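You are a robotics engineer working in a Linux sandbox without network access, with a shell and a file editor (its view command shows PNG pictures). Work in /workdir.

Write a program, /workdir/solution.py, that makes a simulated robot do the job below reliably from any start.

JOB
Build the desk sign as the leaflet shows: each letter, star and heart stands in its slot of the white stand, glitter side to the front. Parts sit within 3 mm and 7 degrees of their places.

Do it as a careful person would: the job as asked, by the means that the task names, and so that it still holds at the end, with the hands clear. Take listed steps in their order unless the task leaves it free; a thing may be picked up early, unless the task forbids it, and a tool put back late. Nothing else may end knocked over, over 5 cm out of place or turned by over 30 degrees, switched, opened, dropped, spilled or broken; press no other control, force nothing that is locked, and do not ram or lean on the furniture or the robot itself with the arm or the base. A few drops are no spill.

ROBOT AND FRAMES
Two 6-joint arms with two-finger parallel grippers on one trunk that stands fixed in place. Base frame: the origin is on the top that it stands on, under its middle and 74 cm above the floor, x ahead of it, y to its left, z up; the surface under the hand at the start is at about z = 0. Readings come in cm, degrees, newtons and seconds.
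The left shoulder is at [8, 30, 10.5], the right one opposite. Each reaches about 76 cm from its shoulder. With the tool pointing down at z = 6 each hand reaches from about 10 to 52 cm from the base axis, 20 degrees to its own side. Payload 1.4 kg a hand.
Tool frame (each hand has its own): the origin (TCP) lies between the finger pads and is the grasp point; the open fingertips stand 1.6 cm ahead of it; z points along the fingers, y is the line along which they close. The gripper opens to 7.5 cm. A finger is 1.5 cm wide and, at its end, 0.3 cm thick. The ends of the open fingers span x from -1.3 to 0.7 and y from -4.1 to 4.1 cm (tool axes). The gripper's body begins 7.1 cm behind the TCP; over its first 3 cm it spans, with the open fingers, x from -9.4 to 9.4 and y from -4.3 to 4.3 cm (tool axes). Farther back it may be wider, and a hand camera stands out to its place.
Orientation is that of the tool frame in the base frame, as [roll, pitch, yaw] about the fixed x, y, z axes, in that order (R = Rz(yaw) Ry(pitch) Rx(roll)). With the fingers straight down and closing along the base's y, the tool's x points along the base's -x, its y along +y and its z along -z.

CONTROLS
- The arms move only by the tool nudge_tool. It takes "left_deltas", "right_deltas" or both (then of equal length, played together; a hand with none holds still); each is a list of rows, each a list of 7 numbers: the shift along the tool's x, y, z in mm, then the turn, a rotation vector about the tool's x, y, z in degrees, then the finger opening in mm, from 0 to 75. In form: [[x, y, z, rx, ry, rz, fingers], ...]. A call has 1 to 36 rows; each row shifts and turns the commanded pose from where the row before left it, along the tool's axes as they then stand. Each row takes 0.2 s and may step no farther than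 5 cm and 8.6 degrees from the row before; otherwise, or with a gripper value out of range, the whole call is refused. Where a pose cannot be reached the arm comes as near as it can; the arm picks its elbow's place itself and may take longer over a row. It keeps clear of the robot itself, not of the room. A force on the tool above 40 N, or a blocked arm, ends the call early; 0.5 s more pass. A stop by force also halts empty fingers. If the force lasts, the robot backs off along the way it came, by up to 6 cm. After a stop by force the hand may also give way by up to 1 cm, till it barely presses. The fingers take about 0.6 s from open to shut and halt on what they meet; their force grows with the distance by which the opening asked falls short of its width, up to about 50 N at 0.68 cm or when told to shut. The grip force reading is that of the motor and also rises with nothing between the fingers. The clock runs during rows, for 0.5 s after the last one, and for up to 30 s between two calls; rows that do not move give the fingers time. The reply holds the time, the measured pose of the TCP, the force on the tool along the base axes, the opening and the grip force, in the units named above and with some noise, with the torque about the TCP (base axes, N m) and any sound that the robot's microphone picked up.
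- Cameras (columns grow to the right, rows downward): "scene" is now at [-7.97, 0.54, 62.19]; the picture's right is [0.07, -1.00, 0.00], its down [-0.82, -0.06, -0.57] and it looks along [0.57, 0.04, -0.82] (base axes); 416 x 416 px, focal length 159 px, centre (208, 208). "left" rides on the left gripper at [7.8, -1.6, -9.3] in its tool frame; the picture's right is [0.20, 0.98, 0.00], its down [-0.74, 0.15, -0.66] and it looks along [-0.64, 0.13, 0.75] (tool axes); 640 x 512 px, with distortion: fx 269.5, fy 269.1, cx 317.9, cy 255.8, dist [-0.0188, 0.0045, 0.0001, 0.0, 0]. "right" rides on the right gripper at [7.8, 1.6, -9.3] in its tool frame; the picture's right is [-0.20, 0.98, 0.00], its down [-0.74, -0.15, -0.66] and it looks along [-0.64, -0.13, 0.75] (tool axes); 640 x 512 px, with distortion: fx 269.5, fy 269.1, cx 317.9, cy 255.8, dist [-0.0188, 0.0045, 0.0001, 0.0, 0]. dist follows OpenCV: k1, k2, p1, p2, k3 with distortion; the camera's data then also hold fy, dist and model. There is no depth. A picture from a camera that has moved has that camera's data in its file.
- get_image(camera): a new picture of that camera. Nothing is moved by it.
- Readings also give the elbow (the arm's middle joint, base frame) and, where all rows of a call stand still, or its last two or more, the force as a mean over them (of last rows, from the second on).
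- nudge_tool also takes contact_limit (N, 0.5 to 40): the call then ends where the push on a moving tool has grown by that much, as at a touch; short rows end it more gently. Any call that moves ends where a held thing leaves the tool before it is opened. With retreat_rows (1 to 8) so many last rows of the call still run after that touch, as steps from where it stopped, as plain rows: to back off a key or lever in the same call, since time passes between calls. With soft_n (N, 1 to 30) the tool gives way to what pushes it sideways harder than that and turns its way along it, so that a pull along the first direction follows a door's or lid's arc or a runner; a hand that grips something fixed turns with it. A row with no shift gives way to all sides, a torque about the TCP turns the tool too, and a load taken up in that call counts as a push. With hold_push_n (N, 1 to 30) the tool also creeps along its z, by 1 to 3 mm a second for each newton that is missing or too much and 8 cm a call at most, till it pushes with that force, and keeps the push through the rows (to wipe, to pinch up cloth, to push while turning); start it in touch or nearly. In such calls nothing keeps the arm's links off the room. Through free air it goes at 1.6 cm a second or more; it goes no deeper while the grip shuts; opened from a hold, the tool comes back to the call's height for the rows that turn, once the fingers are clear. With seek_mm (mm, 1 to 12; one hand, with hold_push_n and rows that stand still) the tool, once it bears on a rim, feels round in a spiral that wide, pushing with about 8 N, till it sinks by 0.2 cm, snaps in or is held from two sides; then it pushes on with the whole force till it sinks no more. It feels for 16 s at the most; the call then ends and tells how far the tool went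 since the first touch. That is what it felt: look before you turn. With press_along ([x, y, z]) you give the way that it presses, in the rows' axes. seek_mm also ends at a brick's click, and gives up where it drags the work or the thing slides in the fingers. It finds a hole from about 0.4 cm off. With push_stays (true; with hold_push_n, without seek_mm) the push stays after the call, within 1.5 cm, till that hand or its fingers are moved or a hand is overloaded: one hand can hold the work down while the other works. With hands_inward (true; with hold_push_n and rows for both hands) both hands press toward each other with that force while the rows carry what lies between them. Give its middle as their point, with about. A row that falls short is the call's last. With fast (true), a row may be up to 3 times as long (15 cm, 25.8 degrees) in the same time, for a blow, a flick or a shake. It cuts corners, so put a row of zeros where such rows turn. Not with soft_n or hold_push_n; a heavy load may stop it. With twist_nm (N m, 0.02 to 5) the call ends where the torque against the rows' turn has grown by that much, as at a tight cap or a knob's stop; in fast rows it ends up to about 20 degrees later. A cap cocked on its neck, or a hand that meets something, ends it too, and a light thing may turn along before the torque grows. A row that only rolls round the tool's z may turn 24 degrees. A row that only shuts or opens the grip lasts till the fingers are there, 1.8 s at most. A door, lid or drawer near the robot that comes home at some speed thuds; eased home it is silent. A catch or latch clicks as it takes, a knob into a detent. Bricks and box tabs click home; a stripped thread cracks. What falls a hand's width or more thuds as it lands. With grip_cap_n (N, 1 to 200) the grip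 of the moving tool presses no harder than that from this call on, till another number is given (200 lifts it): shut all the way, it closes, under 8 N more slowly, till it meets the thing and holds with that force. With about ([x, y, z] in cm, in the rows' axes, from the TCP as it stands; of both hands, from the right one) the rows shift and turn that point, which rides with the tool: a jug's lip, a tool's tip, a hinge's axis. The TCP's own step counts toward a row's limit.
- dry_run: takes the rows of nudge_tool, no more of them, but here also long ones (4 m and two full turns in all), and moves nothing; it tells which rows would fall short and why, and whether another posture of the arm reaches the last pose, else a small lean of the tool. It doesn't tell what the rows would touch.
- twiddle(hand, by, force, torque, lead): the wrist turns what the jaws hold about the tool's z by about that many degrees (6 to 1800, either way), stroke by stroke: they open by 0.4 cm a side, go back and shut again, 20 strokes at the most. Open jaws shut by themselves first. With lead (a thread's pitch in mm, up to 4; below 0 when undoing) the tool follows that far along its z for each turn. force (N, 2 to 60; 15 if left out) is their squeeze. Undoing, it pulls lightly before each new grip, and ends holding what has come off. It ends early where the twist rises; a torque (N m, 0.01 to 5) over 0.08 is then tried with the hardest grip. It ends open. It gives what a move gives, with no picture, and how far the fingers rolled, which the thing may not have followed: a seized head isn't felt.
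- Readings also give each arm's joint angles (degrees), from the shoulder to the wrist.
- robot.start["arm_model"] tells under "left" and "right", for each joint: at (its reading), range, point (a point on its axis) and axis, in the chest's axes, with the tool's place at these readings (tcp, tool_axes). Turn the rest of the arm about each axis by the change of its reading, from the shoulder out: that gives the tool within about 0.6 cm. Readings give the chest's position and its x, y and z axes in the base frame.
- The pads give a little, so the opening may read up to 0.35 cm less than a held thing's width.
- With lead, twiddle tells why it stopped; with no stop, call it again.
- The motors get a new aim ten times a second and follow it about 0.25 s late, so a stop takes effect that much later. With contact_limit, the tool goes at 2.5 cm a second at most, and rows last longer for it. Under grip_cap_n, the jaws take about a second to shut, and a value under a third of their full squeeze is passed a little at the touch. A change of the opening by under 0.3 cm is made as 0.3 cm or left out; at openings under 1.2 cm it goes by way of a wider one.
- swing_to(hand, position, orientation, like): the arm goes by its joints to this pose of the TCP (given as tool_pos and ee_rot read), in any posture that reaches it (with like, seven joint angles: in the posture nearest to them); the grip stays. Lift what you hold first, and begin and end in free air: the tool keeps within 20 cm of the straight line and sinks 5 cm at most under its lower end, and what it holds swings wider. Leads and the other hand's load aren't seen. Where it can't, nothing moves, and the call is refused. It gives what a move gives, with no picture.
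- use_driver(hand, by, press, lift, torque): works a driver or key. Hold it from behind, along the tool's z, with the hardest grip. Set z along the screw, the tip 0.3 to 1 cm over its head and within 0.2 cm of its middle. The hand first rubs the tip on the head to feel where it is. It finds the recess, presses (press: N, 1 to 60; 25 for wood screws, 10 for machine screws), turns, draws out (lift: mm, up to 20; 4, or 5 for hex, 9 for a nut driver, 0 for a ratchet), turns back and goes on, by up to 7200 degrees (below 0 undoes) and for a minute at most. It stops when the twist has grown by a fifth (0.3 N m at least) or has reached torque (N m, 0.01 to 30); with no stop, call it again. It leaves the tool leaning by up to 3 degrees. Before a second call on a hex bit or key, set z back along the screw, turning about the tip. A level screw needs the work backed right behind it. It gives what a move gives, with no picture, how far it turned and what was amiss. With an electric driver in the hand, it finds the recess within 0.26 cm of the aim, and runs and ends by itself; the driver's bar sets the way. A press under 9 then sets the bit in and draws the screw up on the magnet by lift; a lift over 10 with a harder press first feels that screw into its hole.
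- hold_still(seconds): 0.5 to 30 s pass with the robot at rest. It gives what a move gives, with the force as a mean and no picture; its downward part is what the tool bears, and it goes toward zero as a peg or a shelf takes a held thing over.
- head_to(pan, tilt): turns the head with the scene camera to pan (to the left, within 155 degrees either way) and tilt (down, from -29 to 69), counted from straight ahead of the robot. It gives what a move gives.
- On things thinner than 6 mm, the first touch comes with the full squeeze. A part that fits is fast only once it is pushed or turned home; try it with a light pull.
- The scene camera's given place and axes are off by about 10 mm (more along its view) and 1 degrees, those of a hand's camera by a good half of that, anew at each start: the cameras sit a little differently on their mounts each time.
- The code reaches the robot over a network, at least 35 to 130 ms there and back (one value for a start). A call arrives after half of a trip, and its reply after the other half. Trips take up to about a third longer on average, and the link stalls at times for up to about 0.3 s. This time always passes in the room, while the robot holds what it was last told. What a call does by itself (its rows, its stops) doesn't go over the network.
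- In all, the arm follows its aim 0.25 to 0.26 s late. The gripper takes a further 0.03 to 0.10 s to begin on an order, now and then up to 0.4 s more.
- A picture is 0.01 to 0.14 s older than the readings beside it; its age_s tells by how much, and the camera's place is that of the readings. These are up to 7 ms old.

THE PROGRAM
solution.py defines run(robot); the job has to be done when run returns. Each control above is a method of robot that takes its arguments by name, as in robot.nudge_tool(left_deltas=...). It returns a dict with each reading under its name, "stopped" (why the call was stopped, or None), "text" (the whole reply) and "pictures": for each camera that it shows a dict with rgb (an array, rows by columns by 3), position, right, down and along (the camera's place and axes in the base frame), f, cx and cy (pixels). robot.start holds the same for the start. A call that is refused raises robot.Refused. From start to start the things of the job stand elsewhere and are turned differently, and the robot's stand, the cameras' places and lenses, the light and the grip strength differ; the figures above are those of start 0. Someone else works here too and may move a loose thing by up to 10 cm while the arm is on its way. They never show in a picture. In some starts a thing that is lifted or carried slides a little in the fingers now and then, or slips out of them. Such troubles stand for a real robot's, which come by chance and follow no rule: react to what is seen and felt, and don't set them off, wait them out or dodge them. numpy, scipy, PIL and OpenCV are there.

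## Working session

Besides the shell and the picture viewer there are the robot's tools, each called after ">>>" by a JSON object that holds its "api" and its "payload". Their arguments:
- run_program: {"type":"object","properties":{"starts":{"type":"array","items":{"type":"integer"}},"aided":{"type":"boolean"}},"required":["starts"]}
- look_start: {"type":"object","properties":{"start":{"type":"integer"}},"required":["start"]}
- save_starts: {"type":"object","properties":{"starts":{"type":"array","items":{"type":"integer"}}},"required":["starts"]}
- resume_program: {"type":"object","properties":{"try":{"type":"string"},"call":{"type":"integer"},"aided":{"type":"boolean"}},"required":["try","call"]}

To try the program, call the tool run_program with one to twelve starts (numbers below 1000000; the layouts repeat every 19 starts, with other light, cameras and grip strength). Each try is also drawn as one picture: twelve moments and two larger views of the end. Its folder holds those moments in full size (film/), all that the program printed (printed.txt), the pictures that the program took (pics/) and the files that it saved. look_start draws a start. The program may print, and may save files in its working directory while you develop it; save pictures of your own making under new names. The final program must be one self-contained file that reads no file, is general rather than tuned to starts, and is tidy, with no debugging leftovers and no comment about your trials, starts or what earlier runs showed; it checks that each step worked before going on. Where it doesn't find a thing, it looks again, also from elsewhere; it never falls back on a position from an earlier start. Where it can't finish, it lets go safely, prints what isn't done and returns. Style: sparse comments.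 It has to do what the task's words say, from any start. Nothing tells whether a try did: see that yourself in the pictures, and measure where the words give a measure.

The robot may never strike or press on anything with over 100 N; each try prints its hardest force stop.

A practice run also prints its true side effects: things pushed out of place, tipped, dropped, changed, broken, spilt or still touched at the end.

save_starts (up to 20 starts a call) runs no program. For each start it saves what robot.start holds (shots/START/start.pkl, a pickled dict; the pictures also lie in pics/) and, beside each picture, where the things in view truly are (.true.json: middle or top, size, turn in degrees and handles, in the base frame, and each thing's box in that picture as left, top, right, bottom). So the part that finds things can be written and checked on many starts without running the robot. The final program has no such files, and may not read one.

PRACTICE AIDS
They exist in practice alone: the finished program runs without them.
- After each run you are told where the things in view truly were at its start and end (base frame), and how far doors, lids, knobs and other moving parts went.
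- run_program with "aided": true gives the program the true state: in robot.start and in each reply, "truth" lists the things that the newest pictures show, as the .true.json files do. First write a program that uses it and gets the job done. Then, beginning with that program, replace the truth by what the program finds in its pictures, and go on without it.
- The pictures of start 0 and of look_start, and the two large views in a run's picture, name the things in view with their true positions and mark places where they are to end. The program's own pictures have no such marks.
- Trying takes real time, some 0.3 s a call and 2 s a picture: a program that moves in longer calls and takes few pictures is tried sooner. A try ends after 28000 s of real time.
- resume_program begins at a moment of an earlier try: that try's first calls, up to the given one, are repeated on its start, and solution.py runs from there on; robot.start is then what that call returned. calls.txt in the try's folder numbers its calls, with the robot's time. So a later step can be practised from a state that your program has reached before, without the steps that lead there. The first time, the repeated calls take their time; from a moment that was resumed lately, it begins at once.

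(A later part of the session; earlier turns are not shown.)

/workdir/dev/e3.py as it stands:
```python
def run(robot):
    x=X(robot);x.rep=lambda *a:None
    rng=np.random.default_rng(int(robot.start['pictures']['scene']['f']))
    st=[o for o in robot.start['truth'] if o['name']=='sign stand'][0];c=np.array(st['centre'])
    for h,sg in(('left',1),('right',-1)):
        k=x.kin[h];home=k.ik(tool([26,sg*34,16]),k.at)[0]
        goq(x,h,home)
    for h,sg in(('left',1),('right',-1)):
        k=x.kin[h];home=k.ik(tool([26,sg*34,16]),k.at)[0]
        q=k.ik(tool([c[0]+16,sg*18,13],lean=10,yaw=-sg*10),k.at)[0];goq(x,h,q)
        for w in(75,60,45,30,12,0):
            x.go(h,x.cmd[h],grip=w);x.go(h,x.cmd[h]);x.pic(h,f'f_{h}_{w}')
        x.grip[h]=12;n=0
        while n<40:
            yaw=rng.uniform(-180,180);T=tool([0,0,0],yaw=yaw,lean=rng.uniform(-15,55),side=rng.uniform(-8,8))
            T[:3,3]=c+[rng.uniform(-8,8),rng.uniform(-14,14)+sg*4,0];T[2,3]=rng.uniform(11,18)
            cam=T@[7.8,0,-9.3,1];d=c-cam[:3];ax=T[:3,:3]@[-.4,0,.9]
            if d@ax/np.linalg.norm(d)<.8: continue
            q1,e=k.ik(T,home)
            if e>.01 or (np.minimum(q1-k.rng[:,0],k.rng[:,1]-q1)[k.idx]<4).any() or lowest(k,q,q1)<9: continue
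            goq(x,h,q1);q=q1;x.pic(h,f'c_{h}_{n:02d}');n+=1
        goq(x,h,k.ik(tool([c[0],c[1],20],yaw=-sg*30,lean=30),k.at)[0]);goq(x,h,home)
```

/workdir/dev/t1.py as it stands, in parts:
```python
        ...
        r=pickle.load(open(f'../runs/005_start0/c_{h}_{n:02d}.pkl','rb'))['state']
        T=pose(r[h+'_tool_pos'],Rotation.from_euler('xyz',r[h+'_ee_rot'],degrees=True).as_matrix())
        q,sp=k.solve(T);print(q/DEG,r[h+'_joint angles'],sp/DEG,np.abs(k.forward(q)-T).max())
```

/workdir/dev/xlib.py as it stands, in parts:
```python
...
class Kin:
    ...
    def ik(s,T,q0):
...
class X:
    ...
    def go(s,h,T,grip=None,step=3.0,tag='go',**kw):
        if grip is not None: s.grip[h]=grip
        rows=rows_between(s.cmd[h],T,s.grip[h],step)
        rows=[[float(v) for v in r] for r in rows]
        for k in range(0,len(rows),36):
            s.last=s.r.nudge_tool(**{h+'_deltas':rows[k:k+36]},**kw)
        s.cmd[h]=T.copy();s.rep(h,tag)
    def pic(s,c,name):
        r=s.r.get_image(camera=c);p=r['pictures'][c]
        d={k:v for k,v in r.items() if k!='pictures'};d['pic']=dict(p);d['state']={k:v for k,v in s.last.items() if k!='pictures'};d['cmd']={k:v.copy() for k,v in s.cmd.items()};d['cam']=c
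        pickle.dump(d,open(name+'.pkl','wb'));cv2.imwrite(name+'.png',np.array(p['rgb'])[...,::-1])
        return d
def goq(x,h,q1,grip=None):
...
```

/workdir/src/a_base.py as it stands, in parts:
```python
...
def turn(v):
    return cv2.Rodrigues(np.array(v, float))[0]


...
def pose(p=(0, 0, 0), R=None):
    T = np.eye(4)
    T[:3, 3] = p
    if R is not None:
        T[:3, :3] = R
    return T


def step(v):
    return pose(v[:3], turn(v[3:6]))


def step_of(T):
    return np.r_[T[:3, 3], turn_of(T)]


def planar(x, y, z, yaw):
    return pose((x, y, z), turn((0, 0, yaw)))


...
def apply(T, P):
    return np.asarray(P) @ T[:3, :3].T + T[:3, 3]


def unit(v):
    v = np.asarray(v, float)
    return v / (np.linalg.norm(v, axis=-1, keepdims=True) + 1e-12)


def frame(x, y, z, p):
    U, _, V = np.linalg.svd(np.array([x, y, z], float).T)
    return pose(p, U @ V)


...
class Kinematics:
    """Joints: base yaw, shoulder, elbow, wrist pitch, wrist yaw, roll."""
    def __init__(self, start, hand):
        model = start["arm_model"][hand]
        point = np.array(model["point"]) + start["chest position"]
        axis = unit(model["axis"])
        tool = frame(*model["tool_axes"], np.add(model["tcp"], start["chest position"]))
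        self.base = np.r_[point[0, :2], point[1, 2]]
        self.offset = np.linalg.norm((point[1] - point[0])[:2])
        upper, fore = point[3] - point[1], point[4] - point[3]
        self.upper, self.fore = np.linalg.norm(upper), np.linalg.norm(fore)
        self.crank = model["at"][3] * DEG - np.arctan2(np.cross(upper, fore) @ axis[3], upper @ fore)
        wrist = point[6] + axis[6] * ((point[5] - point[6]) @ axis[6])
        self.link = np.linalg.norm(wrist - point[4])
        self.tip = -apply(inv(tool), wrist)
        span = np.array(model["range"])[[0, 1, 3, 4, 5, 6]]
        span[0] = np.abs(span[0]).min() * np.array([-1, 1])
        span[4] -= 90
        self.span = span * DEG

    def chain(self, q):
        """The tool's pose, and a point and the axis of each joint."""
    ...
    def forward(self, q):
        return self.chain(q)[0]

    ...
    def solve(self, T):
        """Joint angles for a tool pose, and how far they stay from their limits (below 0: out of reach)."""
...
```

```bash
cd /workdir/src; cat > b_shapes.py <<'E'


# ---------------------------------------------------------------- shapes

WALL, TABLE, MAT, WOOD, WOOD_SIDE, STONE, STONE_SIDE, SLOT, DARK, HAND = range(10)
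COLOURS = np.array([(190, 190, 190), (195, 168, 125), (112, 172, 170), (200, 172, 135), (125, 112, 82),
                    (178, 175, 178), (122, 128, 128), (62, 60, 60), (48, 42, 38), (34, 35, 36)], np.float32)
UPRIGHT = pose(R=turn((90 * DEG, 0, 0)))


def area(loop):
    return np.sum(loop[:, 0] * np.roll(loop[:, 1], -1) - loop[:, 1] * np.roll(loop[:, 0], -1)) / 2


def box(x0, x1, y0, y1):
    return np.array([(x0, y0), (x1, y0), (x1, y1), (x0, y1)], float)


def arc(x, y, rx, ry, start, end, n):
    a = np.linspace(start, end, n) * DEG
    return np.c_[x + rx * np.cos(a), y + ry * np.sin(a)]


class Solid:
    """Flat faces to draw, and points along the edges to look for in pictures."""

    def __init__(self):
        self.faces = []
        self.edges = np.zeros((0, 5, 3))  # point, direction, normals of both faces, (outline only, 0, 0)

    def add_edge(self, a, b, n1, n2, gap, outline=False, trim=0.08):
        length = np.linalg.norm(b - a)
        n = max(1, round(length / gap))
        trim = min(trim, length / 4)
        along = trim + (np.arange(n) + 0.5) / n * (length - 2 * trim)
        d = (b - a) / length
        self.edges = np.concatenate([self.edges, [(a + t * d, d, n1, n2, (outline, 0, 0)) for t in along]])

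    def add_prism(self, loops, lo, hi, T, cap, side, gap, top=None):
        up = T[:3, 2]
        rims = {lo: [], hi: []}
        for k, loop in enumerate(loops):
            loop = np.array(loop, float)
            if (area(loop) > 0) != (k == 0):
                loop = loop[::-1]
            low, high = (apply(T, np.c_[loop, np.full(len(loop), z)]) for z in (lo, hi))
            rims[lo].append(low)
            rims[hi].append(high)
            normals = unit(np.cross(np.roll(low, -1, 0) - low, up))
            for i, n in enumerate(normals):
                j = (i + 1) % len(loop)
                self.faces.append(([np.array([low[i], low[j], high[j], high[i]])], n,
                                   top if top and n[2] > 0.9 else side))
                if gap:
                    self.add_edge(low[i], low[j], n, -up, gap)
                    self.add_edge(high[i], high[j], n, up, gap)
                    if np.cross(n, normals[j]) @ up > 0:
                        self.add_edge(low[j], high[j], n, normals[j], gap, outline=top is None)
        self.faces += [(rims[lo], -up, cap), (rims[hi], up, cap)]
        return self

    def add_patch(self, loop, z, label, gap):
        rim, up = np.c_[loop, np.full(len(loop), z)], np.array([0, 0, 1.0])
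        self.faces.append(([rim + 0.02 * up], up, label))
        for a, b in zip(rim, np.roll(rim, -1, 0)) if gap else ():
            self.add_edge(a, b, up, up, gap, trim=0.15)
        return self


BOARD_TOP, BOARD_SIZE = 0.8, (82.0, 34.0)
STAND_SIZE, STEP_TOP = (32.0, 9.8, 6.2), 2.2
SLOT_SIZE, SLOT_DEPTH = (2.35, 1.34), 1.2
STAND_SLOTS = ([((i - 2.5) * 5.2, 2.42, STAND_SIZE[2]) for i in range(6)]
               + [((i - 1.5) * 5.2, -2.72, STEP_TOP) for i in range(4)])
HOLDER_SIZE = (19.0, 13.0, 1.7)
HOLDER_SLOTS = [(x, 4.5, HOLDER_SIZE[2]) for x in (-6.8, 0, 6.8)] + [(x, -4.5, HOLDER_SIZE[2]) for x in (-3.6, 3.6)]
THICKNESS = 1.2


def slot_rim(x, y):
    return box(-1, 1, -1, 1) * SLOT_SIZE / 2 + (x, y)


def make_board():
    w, d = np.array(BOARD_SIZE) / 2
    solid = Solid().add_patch(box(-w - 25, w + 25, -d - 30, d + 8), -BOARD_TOP, TABLE, None)
    solid.add_prism([box(-w, w, -d, d)], -BOARD_TOP, 0, pose(), MAT, WOOD_SIDE, 1.5)
    solid.edges = solid.edges[np.abs(solid.edges[:, 0, 2]) < 0.01]
    return solid


def make_stand():
    w, d, h = STAND_SIZE[0] / 2, STAND_SIZE[1] / 2, STAND_SIZE[2]
    profile = [(-d, 0), (d, 0), (d, h), (0, h), (0, STEP_TOP), (-d, STEP_TOP)]
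    solid = Solid().add_prism([profile], -w, w, frame((0, 1, 0), (0, 0, 1), (1, 0, 0), (0, 0, 0)),
                              STONE_SIDE, STONE_SIDE, 0.7, top=STONE)
    for x, y, z in STAND_SLOTS:
        solid.add_patch(slot_rim(x, y), z, SLOT, 0.3)
    return solid


def make_holder(r=0.8):
    w, d = HOLDER_SIZE[0] / 2 - r, HOLDER_SIZE[1] / 2 - r
    corners = [(w, d), (-w, d), (-w, -d), (w, -d)]
    rim = np.vstack([arc(x, y, r, r, 90 * i, 90 * i + 90, 4) for i, (x, y) in enumerate(corners)])
    solid = Solid().add_prism([rim], 0, HOLDER_SIZE[2], pose(), WOOD, WOOD_SIDE, 0.5)
    for x, y, z in HOLDER_SLOTS:
        solid.add_patch(slot_rim(x, y), z, SLOT, 0.3)
    return solid


def make_part(loops):
    return Solid().add_prism(loops, -THICKNESS / 2, THICKNESS / 2, UPRIGHT, DARK, DARK, 0.25)
E
cat > c_vision.py <<'E'


# ---------------------------------------------------------------- pictures

TONES = np.array([[0.3, 1.2, 0], [0.5, -1.2, 1.2], [0.2, 0, -1.2]], np.float32)  # brightness, two hues
CONTRAST = ((COLOURS @ TONES)[:, None] - (COLOURS @ TONES)[None]) / (
    15 + ((COLOURS @ TONES)[:, None, :1] + (COLOURS @ TONES)[None, :, :1]) / 2)


class View:
    """A picture, freed of distortion, with the pose of its camera."""

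    def __init__(self, picture):
        rgb = np.asarray(picture["rgb"], np.float32)
        self.size = rgb.shape[1::-1]
        self.f = picture["f"]
        self.centre = np.array([picture["cx"], picture["cy"]]) - 0.5
        if "dist" in picture:
            K = np.array([[self.f, 0, self.centre[0]], [0, picture["fy"], self.centre[1]], [0, 0, 1]])
            square = K.copy()
            square[1, 1] = self.f
            maps = cv2.initUndistortRectifyMap(K, np.array(picture["dist"], float), None, square, self.size, cv2.CV_32FC1)
            rgb = np.clip(cv2.remap(rgb, *maps, cv2.INTER_CUBIC, borderMode=cv2.BORDER_REPLICATE), 0, 255)
        self.rgb = rgb
        self.tones = rgb @ TONES
        self.read = frame(picture["right"], picture["down"], picture["along"], picture["position"])
        self.T = self.read
        self.blocked = np.zeros(rgb.shape[:2], np.uint8)

    def pixels(self, P):
        return P[..., :2] / np.maximum(P[..., 2:], 1e-3) * self.f + self.centre

    def inside(self, u, border=3):
        return ((u > border) & (u < np.array(self.size) - 1 - border)).all(-1)

    def free(self, u):
        return self.inside(u) & (pick(self.blocked, u) == 0)

    def draw(self, bodies):
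        """Labels, inverse depths and body numbers of (solid, pose in the camera) pairs."""
        w, h = self.size
        labels, owner = np.zeros((h, w), np.uint8), np.full((h, w), -1, np.int8)
        nearness = np.zeros((h, w), np.float32)
        xs, ys = (((np.arange(n) - c) / self.f).astype(np.float32) for n, c in zip(self.size, self.centre))
        for number, (solid, T) in enumerate(bodies):
            for loops, normal, label in solid.faces:
                n = T[:3, :3] @ normal
                offset = n @ apply(T, loops[0][0])
                if offset > -1e-3:
                    continue
                rims = [self.pixels(P) for P in (ahead(apply(T, loop)) for loop in loops) if len(P)]
                if not rims:
                    continue
                x0, y0 = np.maximum(np.floor(rims[0].min(0)), 0).astype(int)
                x1, y1 = np.minimum(np.ceil(rims[0].max(0)) + 1, self.size).astype(int)
                if x0 >= x1 or y0 >= y1:
                    continue
                mask = np.zeros((y1 - y0, x1 - x0), np.uint8)
                cv2.fillPoly(mask, [np.round((u - (x0, y0)) * 16).astype(np.int32) for u in rims], 1, shift=4)
                a, b, c = (n / offset).astype(np.float32)
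                near = np.minimum(a * xs[None, x0:x1] + (b * ys[y0:y1, None] + c),
                                  np.float32(1 / max(apply(T, loops[0])[:, 2].min(), 0.5)))
                won = (mask > 0) & (near > nearness[y0:y1, x0:x1])
                for target, value in ((nearness, near), (labels, label), (owner, number)):
                    np.copyto(target[y0:y1, x0:x1], value, where=won)
        return labels, nearness, owner

    def normals(self, P, D):
        t = unit(self.pixels(P + 0.01 * D) - self.pixels(P))
        return np.stack([-t[..., 1], t[..., 0]], -1)

    def edges(self, bodies, border=3):
        """For each body, its edge points that should show: point, direction and expected contrast."""
        labels, nearness, _ = self.draw(bodies)
        farthest = 1 / np.maximum(cv2.erode(nearness, np.ones((3, 3), np.uint8)), 1e-4)
        found = []
        for solid, T in bodies:
            E = solid.edges
            P, D = apply(T, E[:, 0]), E[:, 1] @ T[:3, :3].T
            facing = [np.sum(E[:, k] @ T[:3, :3].T * P, 1) < 0 for k in (2, 3)]
            u, n = self.pixels(P), self.normals(P, D)
            sides = [pick(labels, u + s * n) for s in (1.6, -1.6, 2.8, -2.8)]
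            contrast = CONTRAST[sides[0], sides[1]]
            keep = (np.where(E[:, 4, 0] > 0, facing[0] ^ facing[1], facing[0] | facing[1]) & (P[:, 2] > 1)
                    & self.inside(u, border) & (P[:, 2] < pick(farthest, u) + 0.15)
                    & (sides[0] == sides[2]) & (sides[1] == sides[3]) & (np.linalg.norm(contrast, axis=1) > 0.3))
            found.append((E[keep, 0], E[keep, 1], contrast[keep]))
        return found

    def match(self, P, D, contrast, reach):
        """Looks across each edge point for the expected contrast: where it lies, and how clear it is."""
        u, n = self.pixels(P), self.normals(P, D)
        s = np.arange(-2 * reach - 3, 2 * reach + 4) / 2
        line = u[:, None] + s[:, None] * n[:, None]
        along = n[:, None, ::-1] * (1, -1)
        tones = sum(sample(self.tones, line + k * along) for k in (-1, 0, 1)) / 3
        change = (tones[:, 4:] - tones[:, :-4]) / (15 + tones[:, :, 0].mean(1))[:, None, None]
        size = np.linalg.norm(contrast, axis=1)
        gain = np.einsum("nsk,nk->ns", change, unit(contrast))
        s = s[2:-2]
        peak = (gain[:, 1:-1] >= gain[:, 2:]) & (gain[:, 1:-1] > gain[:, :-2]) & self.free(line[:, 3:-3])
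        peak &= gain[:, 1:-1] > 0.55 * np.linalg.norm(change[:, 1:-1], axis=2)
        merit = np.minimum(gain[:, 1:-1] / size[:, None], 0.8) * peak
        best = (merit * np.exp(-0.5 * (s[1:-1] / reach) ** 2)).argmax(1)
        rows = np.arange(len(u))
        a, b, c = (gain[rows, best + k] for k in range(3))
        shift = s[best + 1] + np.clip(0.25 * (a - c) / np.minimum(a - 2 * b + c, -1e-6), -0.25, 0.25)
        clear = np.clip((merit[rows, best] - 0.12) / 0.3, 0, 1) * np.minimum(size / 0.7, 1)
        return u + shift[:, None] * n, n, clear * self.free(u)

    def agreement(self, edges, poses, width):
        """How well the picture's contrast, taken that wide, bears out the edges at each of many poses."""
        P, D, contrast = edges
        P, D = np.einsum("hij,nj->hni", poses[:, :3, :3], P) + poses[:, None, :3, 3], np.einsum("hij,nj->hni", poses[:, :3, :3], D)
        u, n = self.pixels(P), self.normals(P, D)
        soft = cv2.GaussianBlur(self.tones, (0, 0), width / 2.5)
        a, b = sample(soft, u + width * n), sample(soft, u - width * n)
        gain = np.sum((a - b) / (15 + (a[..., :1] + b[..., :1]) / 2) * contrast, -1) / np.sum(contrast ** 2, -1)
        seen = self.free(u + width * n) & self.free(u - width * n)
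        return np.where(seen, np.clip(gain, -0.4, 0.8), 0.25).mean(1)


def ahead(P, near=0.5):
    """The piece of a polygon that lies before the camera."""
    if P[:, 2].min() > near:
        return P
    kept = []
    for a, b in zip(P, np.roll(P, -1, 0)):
        if a[2] > near:
            kept.append(a)
        if (a[2] > near) != (b[2] > near):
            kept.append(a + (b - a) * (near - a[2]) / (b[2] - a[2]))
    return np.array(kept)


def pick(image, u):
    x, y = (np.clip(u[..., k] + 0.5, 0, image.shape[1 - k] - 1).astype(int) for k in (0, 1))
    return image[y, x]


def sample(image, u):
    u = np.clip(u, -10, 5000).astype(np.float32)
    return cv2.remap(image, u[..., 0], u[..., 1], cv2.INTER_LINEAR, borderMode=cv2.BORDER_REPLICATE)


def steps(v):
    T = np.tile(np.eye(4), (len(v), 1, 1))
    T[:, :3, :3], T[:, :3, 3] = Rotation.from_rotvec(v[:, 3:]).as_matrix(), v[:, :3]
    return T


def search(view, edges, T, spread, widths, count=900):
    """A wide search for a body's pose in the camera; spread is the covariance of a step in its own frame."""
    rng = np.random.default_rng(0)
    chosen = rng.permutation(len(edges[0]))[:260]
    edges = [e[chosen] for e in edges]
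    stiffness = np.linalg.inv(spread + 1e-10 * np.eye(6))
    mean, cov = np.zeros(6), spread
    for width in widths:
        v = rng.multivariate_normal(mean, cov, count, method="eigh")
        v[0] = mean
        score = view.agreement(edges, T @ steps(v), width) - 0.003 * np.sum(v @ stiffness * v, 1)
        best = v[np.argsort(-score)[:count // 30]]
        mean, cov = best[:count // 90].mean(0), 1.5 * np.cov(best.T) + 0.002 * spread
    return T @ step(mean)
E
cat > ../dev/lib.py <<'E'
import pickle,sys,glob,time,os
import numpy as np
np.set_printoptions(linewidth=200,suppress=True,precision=2)
for _f in sorted(glob.glob('/workdir/src/[a-y]_*.py')): exec(compile(open(_f).read(),_f,'exec'))
def rpose(r,h): return pose(r[h+'_tool_pos'],Rotation.from_euler('xyz',r[h+'_ee_rot'],degrees=True).as_matrix())
def overlay(view,bodies,sc=1.5,gamma=.7,crop=None,flip=True,col=(0,255,0)):
    im=(255*(view.rgb/255)**gamma).astype(np.uint8);x0=y0=0
    if crop: x0,y0,x1,y1=crop;im=im[y0:y1,x0:x1]
    im=cv2.resize(im,None,fx=sc,fy=sc,interpolation=cv2.INTER_CUBIC)
    for (s,T),(P,D,c) in zip(bodies,view.edges(bodies)):
        for u in view.pixels(apply(T,P)): cv2.circle(im,tuple(np.round(((u-(x0,y0)+.5)*sc-.5)*16).astype(int)),12,col,-1,cv2.LINE_AA,4)
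    return (im[::-1,::-1,::-1] if flip else im[...,::-1]).copy()
def sheet(ims,cols,name='/workdir/z.png'):
    H=max(i.shape[0] for i in ims);W=max(i.shape[1] for i in ims)
    ims=[cv2.copyMakeBorder(i,0,H-i.shape[0],0,W-i.shape[1],0) for i in ims]
    while len(ims)%cols: ims.append(ims[0]*0)
    cv2.imwrite(name,np.vstack([np.hstack(ims[r:r+cols]) for r in range(0,len(ims),cols)]))
def adj(T):
    R=T[:3,:3];p=T[:3,3];S=np.array([[0,-p[2],p[1]],[p[2],0,-p[0]],[-p[1],p[0],0]])
    return np.block([[R,S@R],[np.zeros((3,3)),R]])
def rigid_fit(view,edges,T,reaches=(6,4,3,2,2),prior=None):
    P,D,c=edges
    for reach in reaches:
        u,n,w=view.match(apply(T,P),D@T[:3,:3].T,c,reach)
        for it in range(4):
            Q=apply(T,P);r=np.sum((u-view.pixels(Q))*n,1)
            g=np.c_[n,-np.sum(n*Q[:,:2],1)/Q[:,2]]*view.f/Q[:,2:]@T[:3,:3]
            J=np.c_[g,np.cross(P,g)];W=w/(1+(r/(reach/5))**2)**2
            H=J.T@(J*W[:,None])+(np.eye(6)*1e-3 if prior is None else prior);T=T@step(np.linalg.solve(H,J.T@(W*r)))
    return T,H,r,w
E
cat > ../dev/track.py <<'E'
from lib import *
board,stand,holder=make_board(),make_stand(),make_holder()
def truth_bodies(tr):
    B=[]
    for o in tr:
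        s={'sign stand':stand,'letter holder':holder,'work board':board}.get(o['name'])
        if s: B.append((s,planar(*o['centre'][:2],.8,o['yaw']*DEG)))
    return B
if __name__=='__main__':
  out={};ims=[]
  for st in(0,14,10):
    import json
    B=truth_bodies(json.load(open(f'../shots/{st}/pics/000_scene.true.json'))['things']);S=[T for s,T in B if s is stand][0]
    for h in HANDS:
        m=np.max([cv2.imread(f'../runs/005_start{st}/c_{h}_{n:02d}.png').max(2) for n in range(0,40,3)],0)
        ims_=np.array([cv2.imread(f'../runs/005_start{st}/c_{h}_{n:02d}.png').max(2) for n in range(40)])
        mask=cv2.dilate((np.percentile(ims_,60,axis=0)<85).astype(np.uint8),np.ones((9,9)))
        for n in range(40):
            d=pickle.load(open(f'../runs/005_start{st}/c_{h}_{n:02d}.pkl','rb'));v=View(d['pic']);v.blocked=mask;t0=time.time()
            def alledges(C):
                E=v.edges([(s,inv(C)@T) for s,T in B],-25)
                return [np.vstack(x) for x in zip(*[(apply(T,e[0]),e[1]@T[:3,:3].T,e[2]) for (s,T),e in zip(B,E)])]
            tool=rpose(d['state'],h);wr=tool@pose((-4.4,0,-12))
            A=adj(wr);spread=A@np.diag([.7**2]*3+[(3.5*DEG)**2]*3)@A.T
            T=search(v,alledges(v.T),inv(v.T),spread,(14,10,7,5,3))
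            T,H,r,w=rigid_fit(v,alledges(inv(T)),T,(6,4,3))
            bodies=[(s,T@X) for s,X in B];E=v.edges(bodies);i=[s for s,_ in B].index(stand)
            Ts,H,r,w=rigid_fit(v,E[i],T@S,(3,2,2));C=S@inv(Ts)
            ok=v.free(v.pixels(apply(Ts,E[i][0])));fr=np.mean(((np.abs(r)<.8)&(w>0))[ok])
            out[st,h,n]=dict(C=C,read=v.read,state=d['state'],fr=fr,H=H,S=S,n=ok.sum(),cmd=d['cmd'][h])
            if fr<.6: print(st,h,n,fr,ok.sum(),step_of(inv(v.read)@C),time.time()-t0)
            if st==14 and n in(3,7,11): ims.append(overlay(v,bodies,1))
  print(np.percentile([o['fr'] for o in out.values()],[0,5,50,95]),time.time()-t0)
  pickle.dump(out,open('track.pkl','wb'));sheet(ims,3)
E
cd ../dev; time python3 track.py
```

```text
[0.67 0.74 0.87 0.96] 0.4951212406158447
real	2m9.494s
user	2m9.281s
sys	0m3.281s
```

View /workdir/z.png

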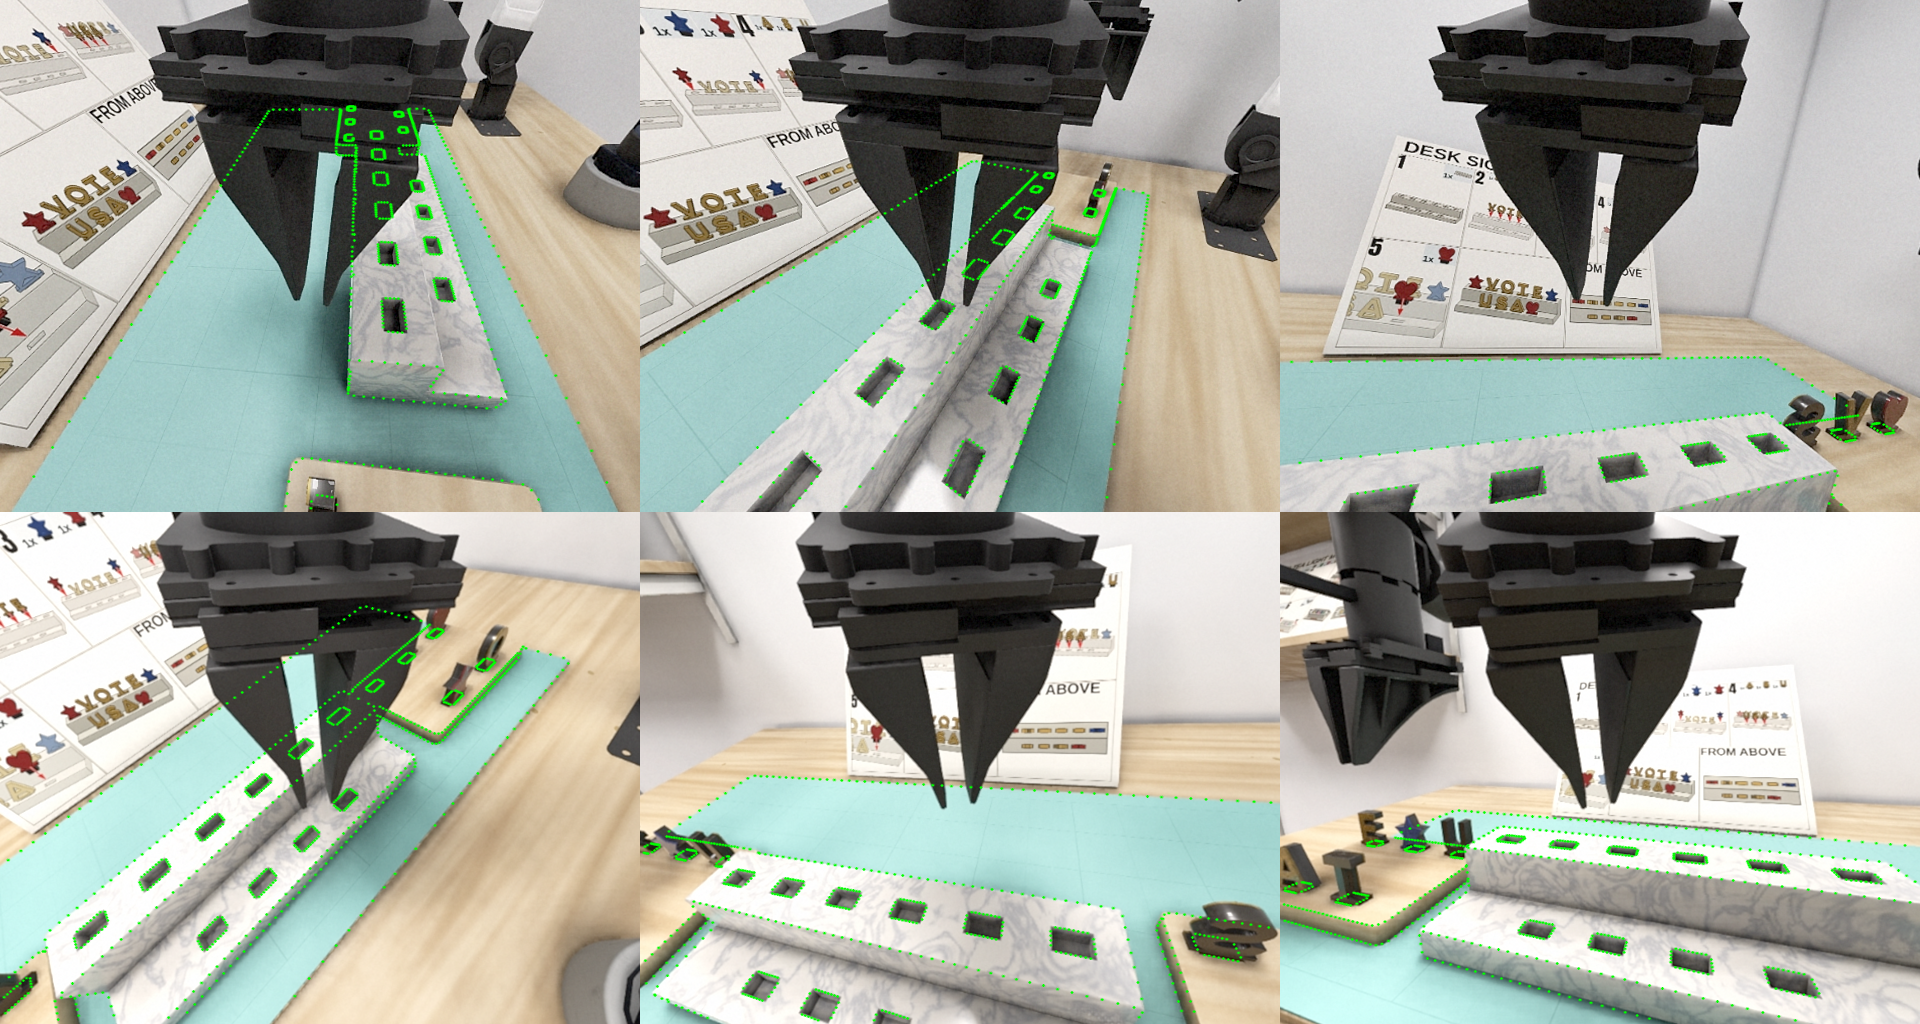

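```bash
cd /workdir/dev; cat > err.py <<'E'
from lib import *
from scipy.optimize import least_squares
D=pickle.load(open('track.pkl','rb'))
def torque(k,q):
    T,P,A=k.chain(q)
    ms=[(P[1]+P[2])/2,(P[2]+P[3])/2,(P[3]+P[4])/2,P[4],apply(T,(-4,0,-9))];m=[1.3,1.0,.4,.4,.7]
    first=[1,2,3,4,5]
    return np.array([sum(np.cross(c-P[j],[0,0,-9.8*w])@A[j]/100 for c,w,f in zip(ms,m,first) if f>=j) for j in range(6)])
for st in(0,14,10):
  s=pickle.load(open(f'../shots/{st}/start.pkl','rb'))
  for h in HANDS:
    k=Kinematics(s,h);O=[D[st,h,n] for n in range(40)]
    M=[inv(rpose(o['state'],h))@o['read'] for o in O];M0=step(np.mean([step_of(inv(M[0])@m) for m in M],0));M0=M[0]@M0
    Q=np.array([k.solve(o['read']@inv(M0))[0] for o in O]);tq=np.array([torque(k,q) for q in Q])
    dirn=np.sign(Q-np.roll(Q,1,0));dirn[0]=0
    def res(x,mode):
        r=[];W=planar(x[12],x[13],0,x[14])
        for o,q,t,dn in zip(O,Q,tq,dirn):
            dq=x[:6].copy()
            if 'f' in mode: dq+=x[15:21]*t
            if 'b' in mode: dq+=x[21:27]*np.tanh(t/.03)
            if 'd' in mode: dq+=x[27:33]*dn
            if 's' in mode: dq+=x[33:39]*(q-Q.mean(0))
            if 'h' in mode: dq+=x[39:45]*np.sin(q)+x[45:51]*np.cos(q)
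            B=step(np.r_[0,0,x[51],x[52],x[53],0]) if 'w' in mode else np.eye(4)
            Tt=B@k.forward(q+dq);e=step_of(inv(Tt)@W@o['C']@inv(M0@step(x[6:12])))
            r.append(np.r_[e[:3]*10,e[3:]/DEG*3])
        return np.array(r)
    print(st,h,'mount scatter',np.std([step_of(inv(M0)@m) for m in M],0)*[10,10,10,57,57,57],M0[:3,3])
    for mode in('','f','fb','fbd','fbs','fbh','fbdw'):
        sg=np.r_[[.1]*6,[.6]*3,[.02]*3,.5,.5,.02,[.05]*6,[.03]*6,[.02]*6,[.05]*6,[.05]*12,.5,.02,.02]
        r=least_squares(lambda x:np.r_[res(x,mode).ravel(),x/sg],np.zeros(54),x_scale=sg,max_nfev=8);x=r.x
        print('  ',mode.ljust(5),res(x,mode).std(0)/[1,1,1,3,3,3],end=' ')
        if mode=='fbd': print('\n      off',x[:6]/DEG,'flex',x[15:21]/DEG,'lash',x[21:27]/DEG,'dir',x[27:33]/DEG,'mount',x[6:9],x[9:12]/DEG,end='')
        print()
E
time python3 err.py
```

```text
0 left mount scatter [0.37 0.23 0.29 0.03 0.03 0.02] [ 7.7  -1.57 -9.34]
         [0.68 0.67 0.5  0.16 0.21 0.17] 
   f     [0.57 0.63 0.4  0.15 0.16 0.16] 
   fb    [0.56 0.63 0.39 0.15 0.16 0.16] 
   fbd   [0.39 0.43 0.33 0.14 0.16 0.1 ] 
      off [-1.63 -0.45 -0.67 -3.26 -0.28  1.04] flex [0.   0.05 0.08 0.19 0.53 0.01] lash [-0.   -0.   -0.06  0.06  0.07  0.07] dir [-0.13  0.   -0.   -0.   -0.05 -0.02] mount [ 0.57 -0.14 -1.06] [ 0.14  0.09 -0.4 ]
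   fbs   [0.52 0.63 0.36 0.14 0.16 0.15] 
   fbh   [0.53 0.62 0.33 0.14 0.16 0.15] 
   fbdw  [0.34 0.42 0.33 0.13 0.16 0.08] 
0 right mount scatter [0.56 0.43 0.64 0.03 0.03 0.04] [ 7.82  1.56 -9.3 ]
         [1.32 1.06 1.23 0.25 0.3  0.24] 
   f     [1.17 0.98 1.15 0.22 0.28 0.24] 
   fb    [1.19 0.93 1.14 0.22 0.27 0.24] 
   fbd   [1.06 0.66 1.09 0.21 0.26 0.22] 
      off [-2.26  0.08 -2.25  3.1  -2.47 -0.98] flex [ 0.    0.09  0.48 -0.16  0.36 -0.01] lash [ 0.    0.01 -0.2   0.17 -0.02 -0.13] dir [-0.16 -0.09 -0.03 -0.07 -0.09 -0.08] mount [ 0.12  0.14 -0.01] [0.15 0.23 0.14]
   fbs   [1.16 0.92 1.12 0.22 0.27 0.24] 
   fbh   [1.11 0.96 1.13 0.21 0.28 0.19] 
   fbdw  [0.6  0.56 0.43 0.19 0.26 0.1 ] 
14 left mount scatter [0.39 0.23 0.4  0.03 0.04 0.03] [ 7.93 -1.69 -9.21]
         [0.8  0.73 0.74 0.26 0.34 0.25] 
   f     [0.73 0.71 0.65 0.24 0.33 0.24] 
   fb    [0.74 0.66 0.63 0.23 0.32 0.24] 
   fbd   [0.62 0.53 0.65 0.22 0.32 0.19] 
      off [-0.66 -0.32 -0.22 -1.23 -2.38 -0.16] flex [-0.    0.06  0.15  0.03 -0.93  0.03] lash [ 0.   -0.03 -0.02  0.09  0.11  0.33] dir [-0.14 -0.03 -0.    0.02 -0.06 -0.03] mount [-0.37  1.06 -0.38] [-0.15 -0.06  0.23]
   fbs   [0.74 0.63 0.64 0.22 0.31 0.23] 
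   fbh   [0.71 0.63 0.61 0.22 0.3  0.22] 
   fbdw  [0.52 0.46 0.44 0.21 0.28 0.1 ] 
14 right mount scatter [0.51 0.31 0.52 0.04 0.04 0.03] [ 7.76  1.66 -9.26]
         [0.82 0.96 0.91 0.2  0.24 0.17] 
   f     [0.71 0.91 0.73 0.18 0.2  0.17] 
   fb    [0.72 0.89 0.73 0.18 0.2  0.16] 
   fbd   [0.6  0.6  0.7  0.16 0.2  0.16] 
      off [ 2.27 -0.31 -2.11 -3.58  2.07 -2.69] flex [ 0.    0.06  0.32 -0.15 -0.49  0.01] lash [ 0.   -0.03 -0.19  0.06  0.05  0.08] dir [-0.14 -0.02 -0.02 -0.01 -0.02 -0.08] mount [-0.18  0.47 -0.71] [ 0.21 -0.35 -0.24]
   fbs   [0.71 0.86 0.72 0.17 0.2  0.15] 
   fbh   [0.7  0.86 0.71 0.17 0.2  0.15] 
   fbdw  [0.42 0.44 0.47 0.14 0.16 0.1 ] 
10 left mount scatter [0.5  0.37 0.49 0.05 0.04 0.03] [ 7.77 -1.56 -9.38]
         [0.87 0.7  0.8  0.19 0.25 0.19] 
   f     [0.78 0.64 0.66 0.17 0.24 0.2 ] 
   fb    [0.73 0.62 0.67 0.17 0.24 0.2 ] 
   fbd   [0.58 0.45 0.62 0.15 0.22 0.15] 
      off [-0.7  -0.03  0.58 -0.49 -2.84 -1.84] flex [ 0.    0.05 -0.08  0.39 -0.32  0.02] lash [ 0.   -0.    0.05  0.06  0.05  0.23] dir [-0.15 -0.02 -0.03 -0.01 -0.07 -0.03] mount [-0.07 -0.01  0.11] [-0.13  0.4   0.29]
   fbs   [0.7  0.6  0.66 0.17 0.24 0.19] 
   fbh   [0.72 0.57 0.62 0.16 0.25 0.17] 
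   fbdw  [0.38 0.32 0.41 0.13 0.21 0.08] 
10 right mount scatter [0.8  0.47 0.67 0.04 0.04 0.03] [ 7.73  1.56 -9.24]
         [1.07 0.93 1.04 0.21 0.33 0.25] 
   f     [0.99 0.94 1.02 0.2  0.31 0.24] 
   fb    [0.96 0.89 1.02 0.18 0.31 0.23] 
   fbd   [0.83 0.65 0.97 0.17 0.3  0.18] 
      off [ 1.45  0.23 -1.27 -1.08  1.41  1.34] flex [-0.    0.06  0.16 -0.02  0.41  0.03] lash [ 0.    0.02 -0.11  0.16 -0.01  0.39] dir [-0.16 -0.07 -0.01 -0.01 -0.03  0.02] mount [ 0.34 -0.16 -1.09] [ 0.05 -0.12 -0.4 ]
   fbs   [0.95 0.89 1.01 0.17 0.3  0.21] 
   fbh   [0.92 0.9  1.02 0.17 0.29 0.18] 
   fbdw  [0.41 0.36 0.41 0.16 0.25 0.08] 
real	1m10.553s
user	1m35.605s
sys	0m0.052s
```

```bash
cd /workdir/dev; cat > e4.py <<'E'
def run(robot):
    x=X(robot);x.rep=lambda *a:None
    parts=[o for o in robot.start['truth'] if o['name'].startswith('standing')]
    for h,sg in(('left',1),('right',-1)):
        k=x.kin[h]
        for o in sorted(parts,key=lambda o:o['centre']):
            c=np.array(o['centre'])
            if c[1]*sg<0: continue
            for j,(yaw,lean,dist,off) in enumerate([(0,28,16.5,38),(-14,26,16,36),(14,26,16,36)]):
                T=tool([0,0,0],yaw=yaw,lean=lean)
                p=np.array([7.8,-1.6*sg,-9.3])+dist*np.array([-np.sin(np.radians(off)),0,np.cos(np.radians(off))]);p[1]=.4*sg
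                T[:3,3]=c+[0,0,.8]-T[:3,:3]@p
                U=T.copy();U[2,3]+=6
                q,e=k.ik(T,k.at)
                if e>.05: print('no',o['name'],j);continue
                goq(x,h,k.ik(U,k.at)[0]);x.go(h,T);x.go(h,T);x.pic(h,f"p_{o['name'].split()[1]}_{h}_{j}");x.go(h,U)
E
cat xlib.py e4.py > ../solution.py
```

```text
(no output)
```

>>> {"api": "run_program", "payload": {"starts": [0], "aided": true}}

```text
start 0: the program ran to its end; ended at 153 s after 150 calls; force stops 0; side effects: none; picture: runs/006_start0/film.png
truly, at the start (base frame, cm): sign stand middle [32.0, 4.2, 3.9], turned -90.0 degrees; standing star middle [29.0, -21.7, 4.1], turned -90.0 degrees; standing v letter middle [38.0, -25.3, 4.0], turned -90.0 degrees; standing o letter middle [29.0, -28.9, 4.2], turned -90.0 degrees; standing t letter middle [29.0, 30.1, 4.0], turned 90.0 degrees; standing e letter middle [38.0, 40.5, 4.0], turned -90.0 degrees; standing star middle [38.0, 33.7, 4.1], turned -90.0 degrees; standing u letter middle [38.0, 26.9, 4.1], turned 90.0 degrees; standing s letter middle [38.0, -18.5, 4.1], turned 90.0 degrees; standing a letter middle [29.0, 37.3, 4.1], turned -90.0 degrees; standing heart middle [38.0, -32.1, 3.9], turned -90.0 degrees; letter holder middle [33.5, 33.7, 1.7], turned -90.0 degrees; letter holder middle [33.5, -25.3, 1.7], turned -90.0 degrees; work board middle [39.0, 4.2, 0.4], turned -90.0 degrees; sign leaflet middle [67.8, 0.7, 13.3], turned -90.0 degrees
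truly, at the end (base frame, cm): sign stand middle [32.0, 4.2, 3.9], turned -90.0 degrees; standing star middle [29.0, -21.7, 4.1], turned -90.0 degrees; standing v letter middle [38.0, -25.3, 4.0], turned -90.0 degrees; standing o letter middle [29.0, -28.9, 4.2], turned -90.0 degrees; standing t letter middle [29.0, 30.1, 4.0], turned 90.0 degrees; standing e letter middle [38.0, 40.5, 4.0], turned -90.0 degrees; standing star middle [38.0, 33.7, 4.1], turned -90.0 degrees; standing u letter middle [38.0, 26.9, 4.1], turned 90.0 degrees; standing s letter middle [38.0, -18.5, 4.1], turned 90.0 degrees; standing a letter middle [29.0, 37.3, 4.1], turned -90.0 degrees; standing heart middle [38.0, -32.1, 3.9], turned -90.0 degrees; letter holder middle [33.5, -25.3, 1.7], turned -90.0 degrees; letter holder middle [33.5, 33.7, 1.7], turned -90.0 degrees; work board middle [39.0, 4.2, 0.4], turned -90.0 degrees; sign leaflet middle [67.8, 0.7, 13.3], turned -90.0 degrees
```

```bash
cd /workdir/dev; cat > fing2.py <<'E'
from lib import *
from scipy.optimize import least_squares
from scipy.sparse import lil_matrix
V0={'a1':(.8,2.51,-6.01),'a2':(.8,2.45,-5.3),'a3':(.7,.71,-.97),'a4':(.75,.24,1.6),'a5':(.75,.02,1.64),'a6':(.79,.54,-6.02),'a8':(-.43,0,1.72),'a9':(-3.2,0,-2.5),
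'b0':(.76,2.29,-6.81),'b1':(.76,2.29,-6.2),'b2':(.6,2.5,-4.8),'b3':(-.08,1.17,.19),'b4':(.75,.24,1.6),'b5':(.75,.02,1.64),'b6':(-.43,0,1.72),'b7':(-3.2,0,-2.5),'b10':(.78,-3.2,-6.33),'b11':(.78,-1.5,-6.33)}
# a, b, widths, sign
SEG=[('a1','a2',(75,60,45,30),1),('a2','a3',(75,60,45,30,12,0),1),('a3','a4',(75,60,45,30,12,0),1),('a4','a5',(75,60,45,30,12),1),('a8','a9',(75,60),1),('a5','a6',(12,),1),
('b0','b2',(75,60,45),-1),('b2','b3',(75,60,45,30,12),-1),('b3','b4',(75,60,45,30,12),-1),('b4','b5',(75,60,45,30,12),-1),('b5','b6',(75,60,45,30,12),-1),('b6','b7',(75,60,45,30,12),-1),('b10','b11',(75,60),-1)]
N=list(V0);X=np.array([V0[n] for n in N],float)
cams=[];imgs=[]
for st in range(20):
    s=pickle.load(open(f'../shots/{st}/start.pkl','rb'))
    for h in HANDS:
        v=View(s['pictures'][h]);sg=1 if h=='right' else -1
        cams.append([inv(rpose(s,h))@v.read,sg,(st,h)]);imgs.append((len(cams)-1,v,75,s[h+'_width']))
        if st in(0,14,10):
            for w in(75,60,45,30,12,0):
                d=pickle.load(open(f'../runs/005_start{st}/f_{h}_{w}.pkl','rb'));imgs.append((len(cams)-1,View(d['pic']),w,d['state'][h+'_width']))
def pts(X,w,width,sg):
    P=[];D=[];S=[]
    for a,b,ws,s in SEG:
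        if w not in ws: continue
        A,B=[X[N.index(n)]*[1,1,1]+[0,width/2,0] for n in(a,b)];m=np.array([1,(1 if a[0]=='a' else -1)*sg,1]);A=A*m;B=B*m
        n=max(2,int(np.linalg.norm(np.subtract(V0[a],V0[b]))/.25));n=min(n,14)
        for t in np.linspace(.15,.85,n) if n>2 else(.4,.6): P.append(A+t*(B-A));D.append(unit(B-A)*s*sg)
    return np.array(P),np.array(D)
cv=np.zeros((len(cams),6));CON=np.array([[-1.,0,0]])
for ci,v,w,width in imgs:
    if cv[ci].any(): continue
    P,D=pts(X,w,width,cams[ci][1]);C=cams[ci][0]
    best=None
    A=adj(C);sp=A@np.diag([.6**2]*3+[(.6*DEG)**2]*3)@A.T
    T=search(v,(P,D,np.repeat(CON,len(P),0)*SG) if (SG:=float(sys.argv[1])) else 0,inv(C),sp,(14,10,7,5,3,2));cv[ci]=step_of(inv(C)@inv(T))
for reach in(5,3,2,2):
    obs=[]
    for ci,v,w,width in imgs:
        P,D=pts(X,w,width,cams[ci][1]);T=inv(cams[ci][0]@step(cv[ci]));obs.append(v.match(apply(T,P),D@T[:3,:3].T,np.repeat(CON,len(P),0)*SG,reach))
    nx=X.size
    def img_res(X,c,i):
        ci,v,w,width=imgs[i];P,_=pts(X,w,width,cams[ci][1]);u,n,wt=obs[i]
        return np.sum((v.pixels(apply(inv(cams[ci][0]@step(c)),P))-u)*n,1)*wt
    for it in range(3):
        n=nx+cv.size;H=np.zeros((n,n));g=np.zeros(n);allr=[]
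        for i,(ci,*_) in enumerate(imgs):
            r=img_res(X,cv[ci],i);J=[(img_res((X.ravel()+1e-4*np.eye(nx)[k]).reshape(-1,3),cv[ci],i)-r)/1e-4 for k in range(nx)]+[(img_res(X,cv[ci]+1e-5*np.eye(6)[k],i)-r)/1e-5 for k in range(6)]
            J=np.array(J).T;W=1/(1+(r/(reach/5))**2)**2/.4**2;I=np.r_[:nx,nx+6*ci:nx+6*ci+6];H[np.ix_(I,I)]+=J.T@(J*W[:,None]);g[I]-=J.T@(W*r);allr+=list(r[obs[i][2]>0])
        sg=np.r_[np.full(nx,.15),np.tile([.5,.5,.5,.008,.008,.008],len(cams))]
        for nm in('a8','b6'): sg[3*N.index(nm)+1]=.02
        H+=np.diag(1/sg**2);g-=np.r_[(X-[V0[k] for k in N]).ravel(),cv.ravel()]/sg**2
        for a,b in(('a4','b4'),('a5','b5'),('a8','b6'),('a9','b7')):
            for k in range(3):
                j=np.zeros(n);j[3*N.index(a)+k]=1;j[3*N.index(b)+k]=-1;H+=np.outer(j,j)/.01**2;g-=j*(j[:nx]@X.ravel())/.01**2
        d=np.linalg.solve(H,g);X=X+d[:nx].reshape(-1,3);cv=cv+d[nx:].reshape(-1,6)
    print(reach,np.percentile(np.abs(allr),[50,90,97]),len(allr))
for n,x in zip(N,X): print(n,x)
u=[1,1,1,1/DEG,1/DEG,1/DEG]
print('mean',cv.mean(0)*u,'std',cv.std(0)*u)
for c,x in zip(cams,cv):
    if c[2][0] in(0,10,14): print(c[2],x*u)
ims=[]
for i in(0,4,5):
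    ci,v,w,width=imgs[i];P,_=pts(X,w,width,cams[ci][1]);im=cv2.resize((255*(v.rgb/255)**.6).astype(np.uint8),None,fx=1.5,fy=1.5)
    for u in v.pixels(apply(inv(cams[ci][0]@step(cv[ci])),P)): cv2.circle(im,tuple(((u+.5)*1.5).astype(int)),1,(0,255,0),-1)
    ims.append(im[::-1,::-1,::-1][100:500,140:860])
sheet(ims,3)
E
time python3 fing2.py 1
```

```text
5 [0.59 3.8  4.89] 1572
3 [0.3  2.16 3.06] 1185
2 [0.21 1.47 2.19] 1008
2 [0.18 1.4  2.1 ] 1009
a1 [ 0.77  2.45 -6.02]
a2 [ 0.67  2.47 -5.24]
a3 [ 0.86  0.43 -0.91]
a4 [0.64 0.36 1.54]
a5 [0.65 0.04 1.54]
a6 [ 0.83  0.52 -6.02]
a8 [-0.47 -0.    1.71]
a9 [-3.2   0.03 -2.5 ]
b0 [ 0.78  2.34 -6.81]
b1 [ 0.76  2.29 -6.2 ]
b2 [ 0.6   2.43 -4.81]
b3 [-0.04  1.15  0.25]
b4 [0.64 0.36 1.54]
b5 [0.65 0.04 1.54]
b6 [-0.47 -0.01  1.71]
b7 [-3.2   0.04 -2.5 ]
b10 [ 0.75 -3.2  -6.42]
b11 [ 0.8  -1.5  -6.44]
mean [-0.12 -0.12  0.04  0.02 -0.   -0.01] std [1.2  0.4  0.66 0.11 0.25 0.12]
(0, 'left') [-0.79 -0.29  0.42 -0.24  0.36  0.16]
(0, 'right') [-2.04 -0.4   0.3   0.24  0.11 -0.05]
(10, 'left') [-0.42 -0.49  0.29 -0.05  0.13  0.02]
(10, 'right') [-0.98 -0.24  0.38 -0.03 -0.26 -0.03]
(14, 'left') [1.91 0.57 0.57 0.01 0.22 0.3 ]
(14, 'right') [ 0.32 -0.16  0.66  0.03 -0.11 -0.11]
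real	0m54.201s
user	0m53.457s
sys	0m1.184s
```

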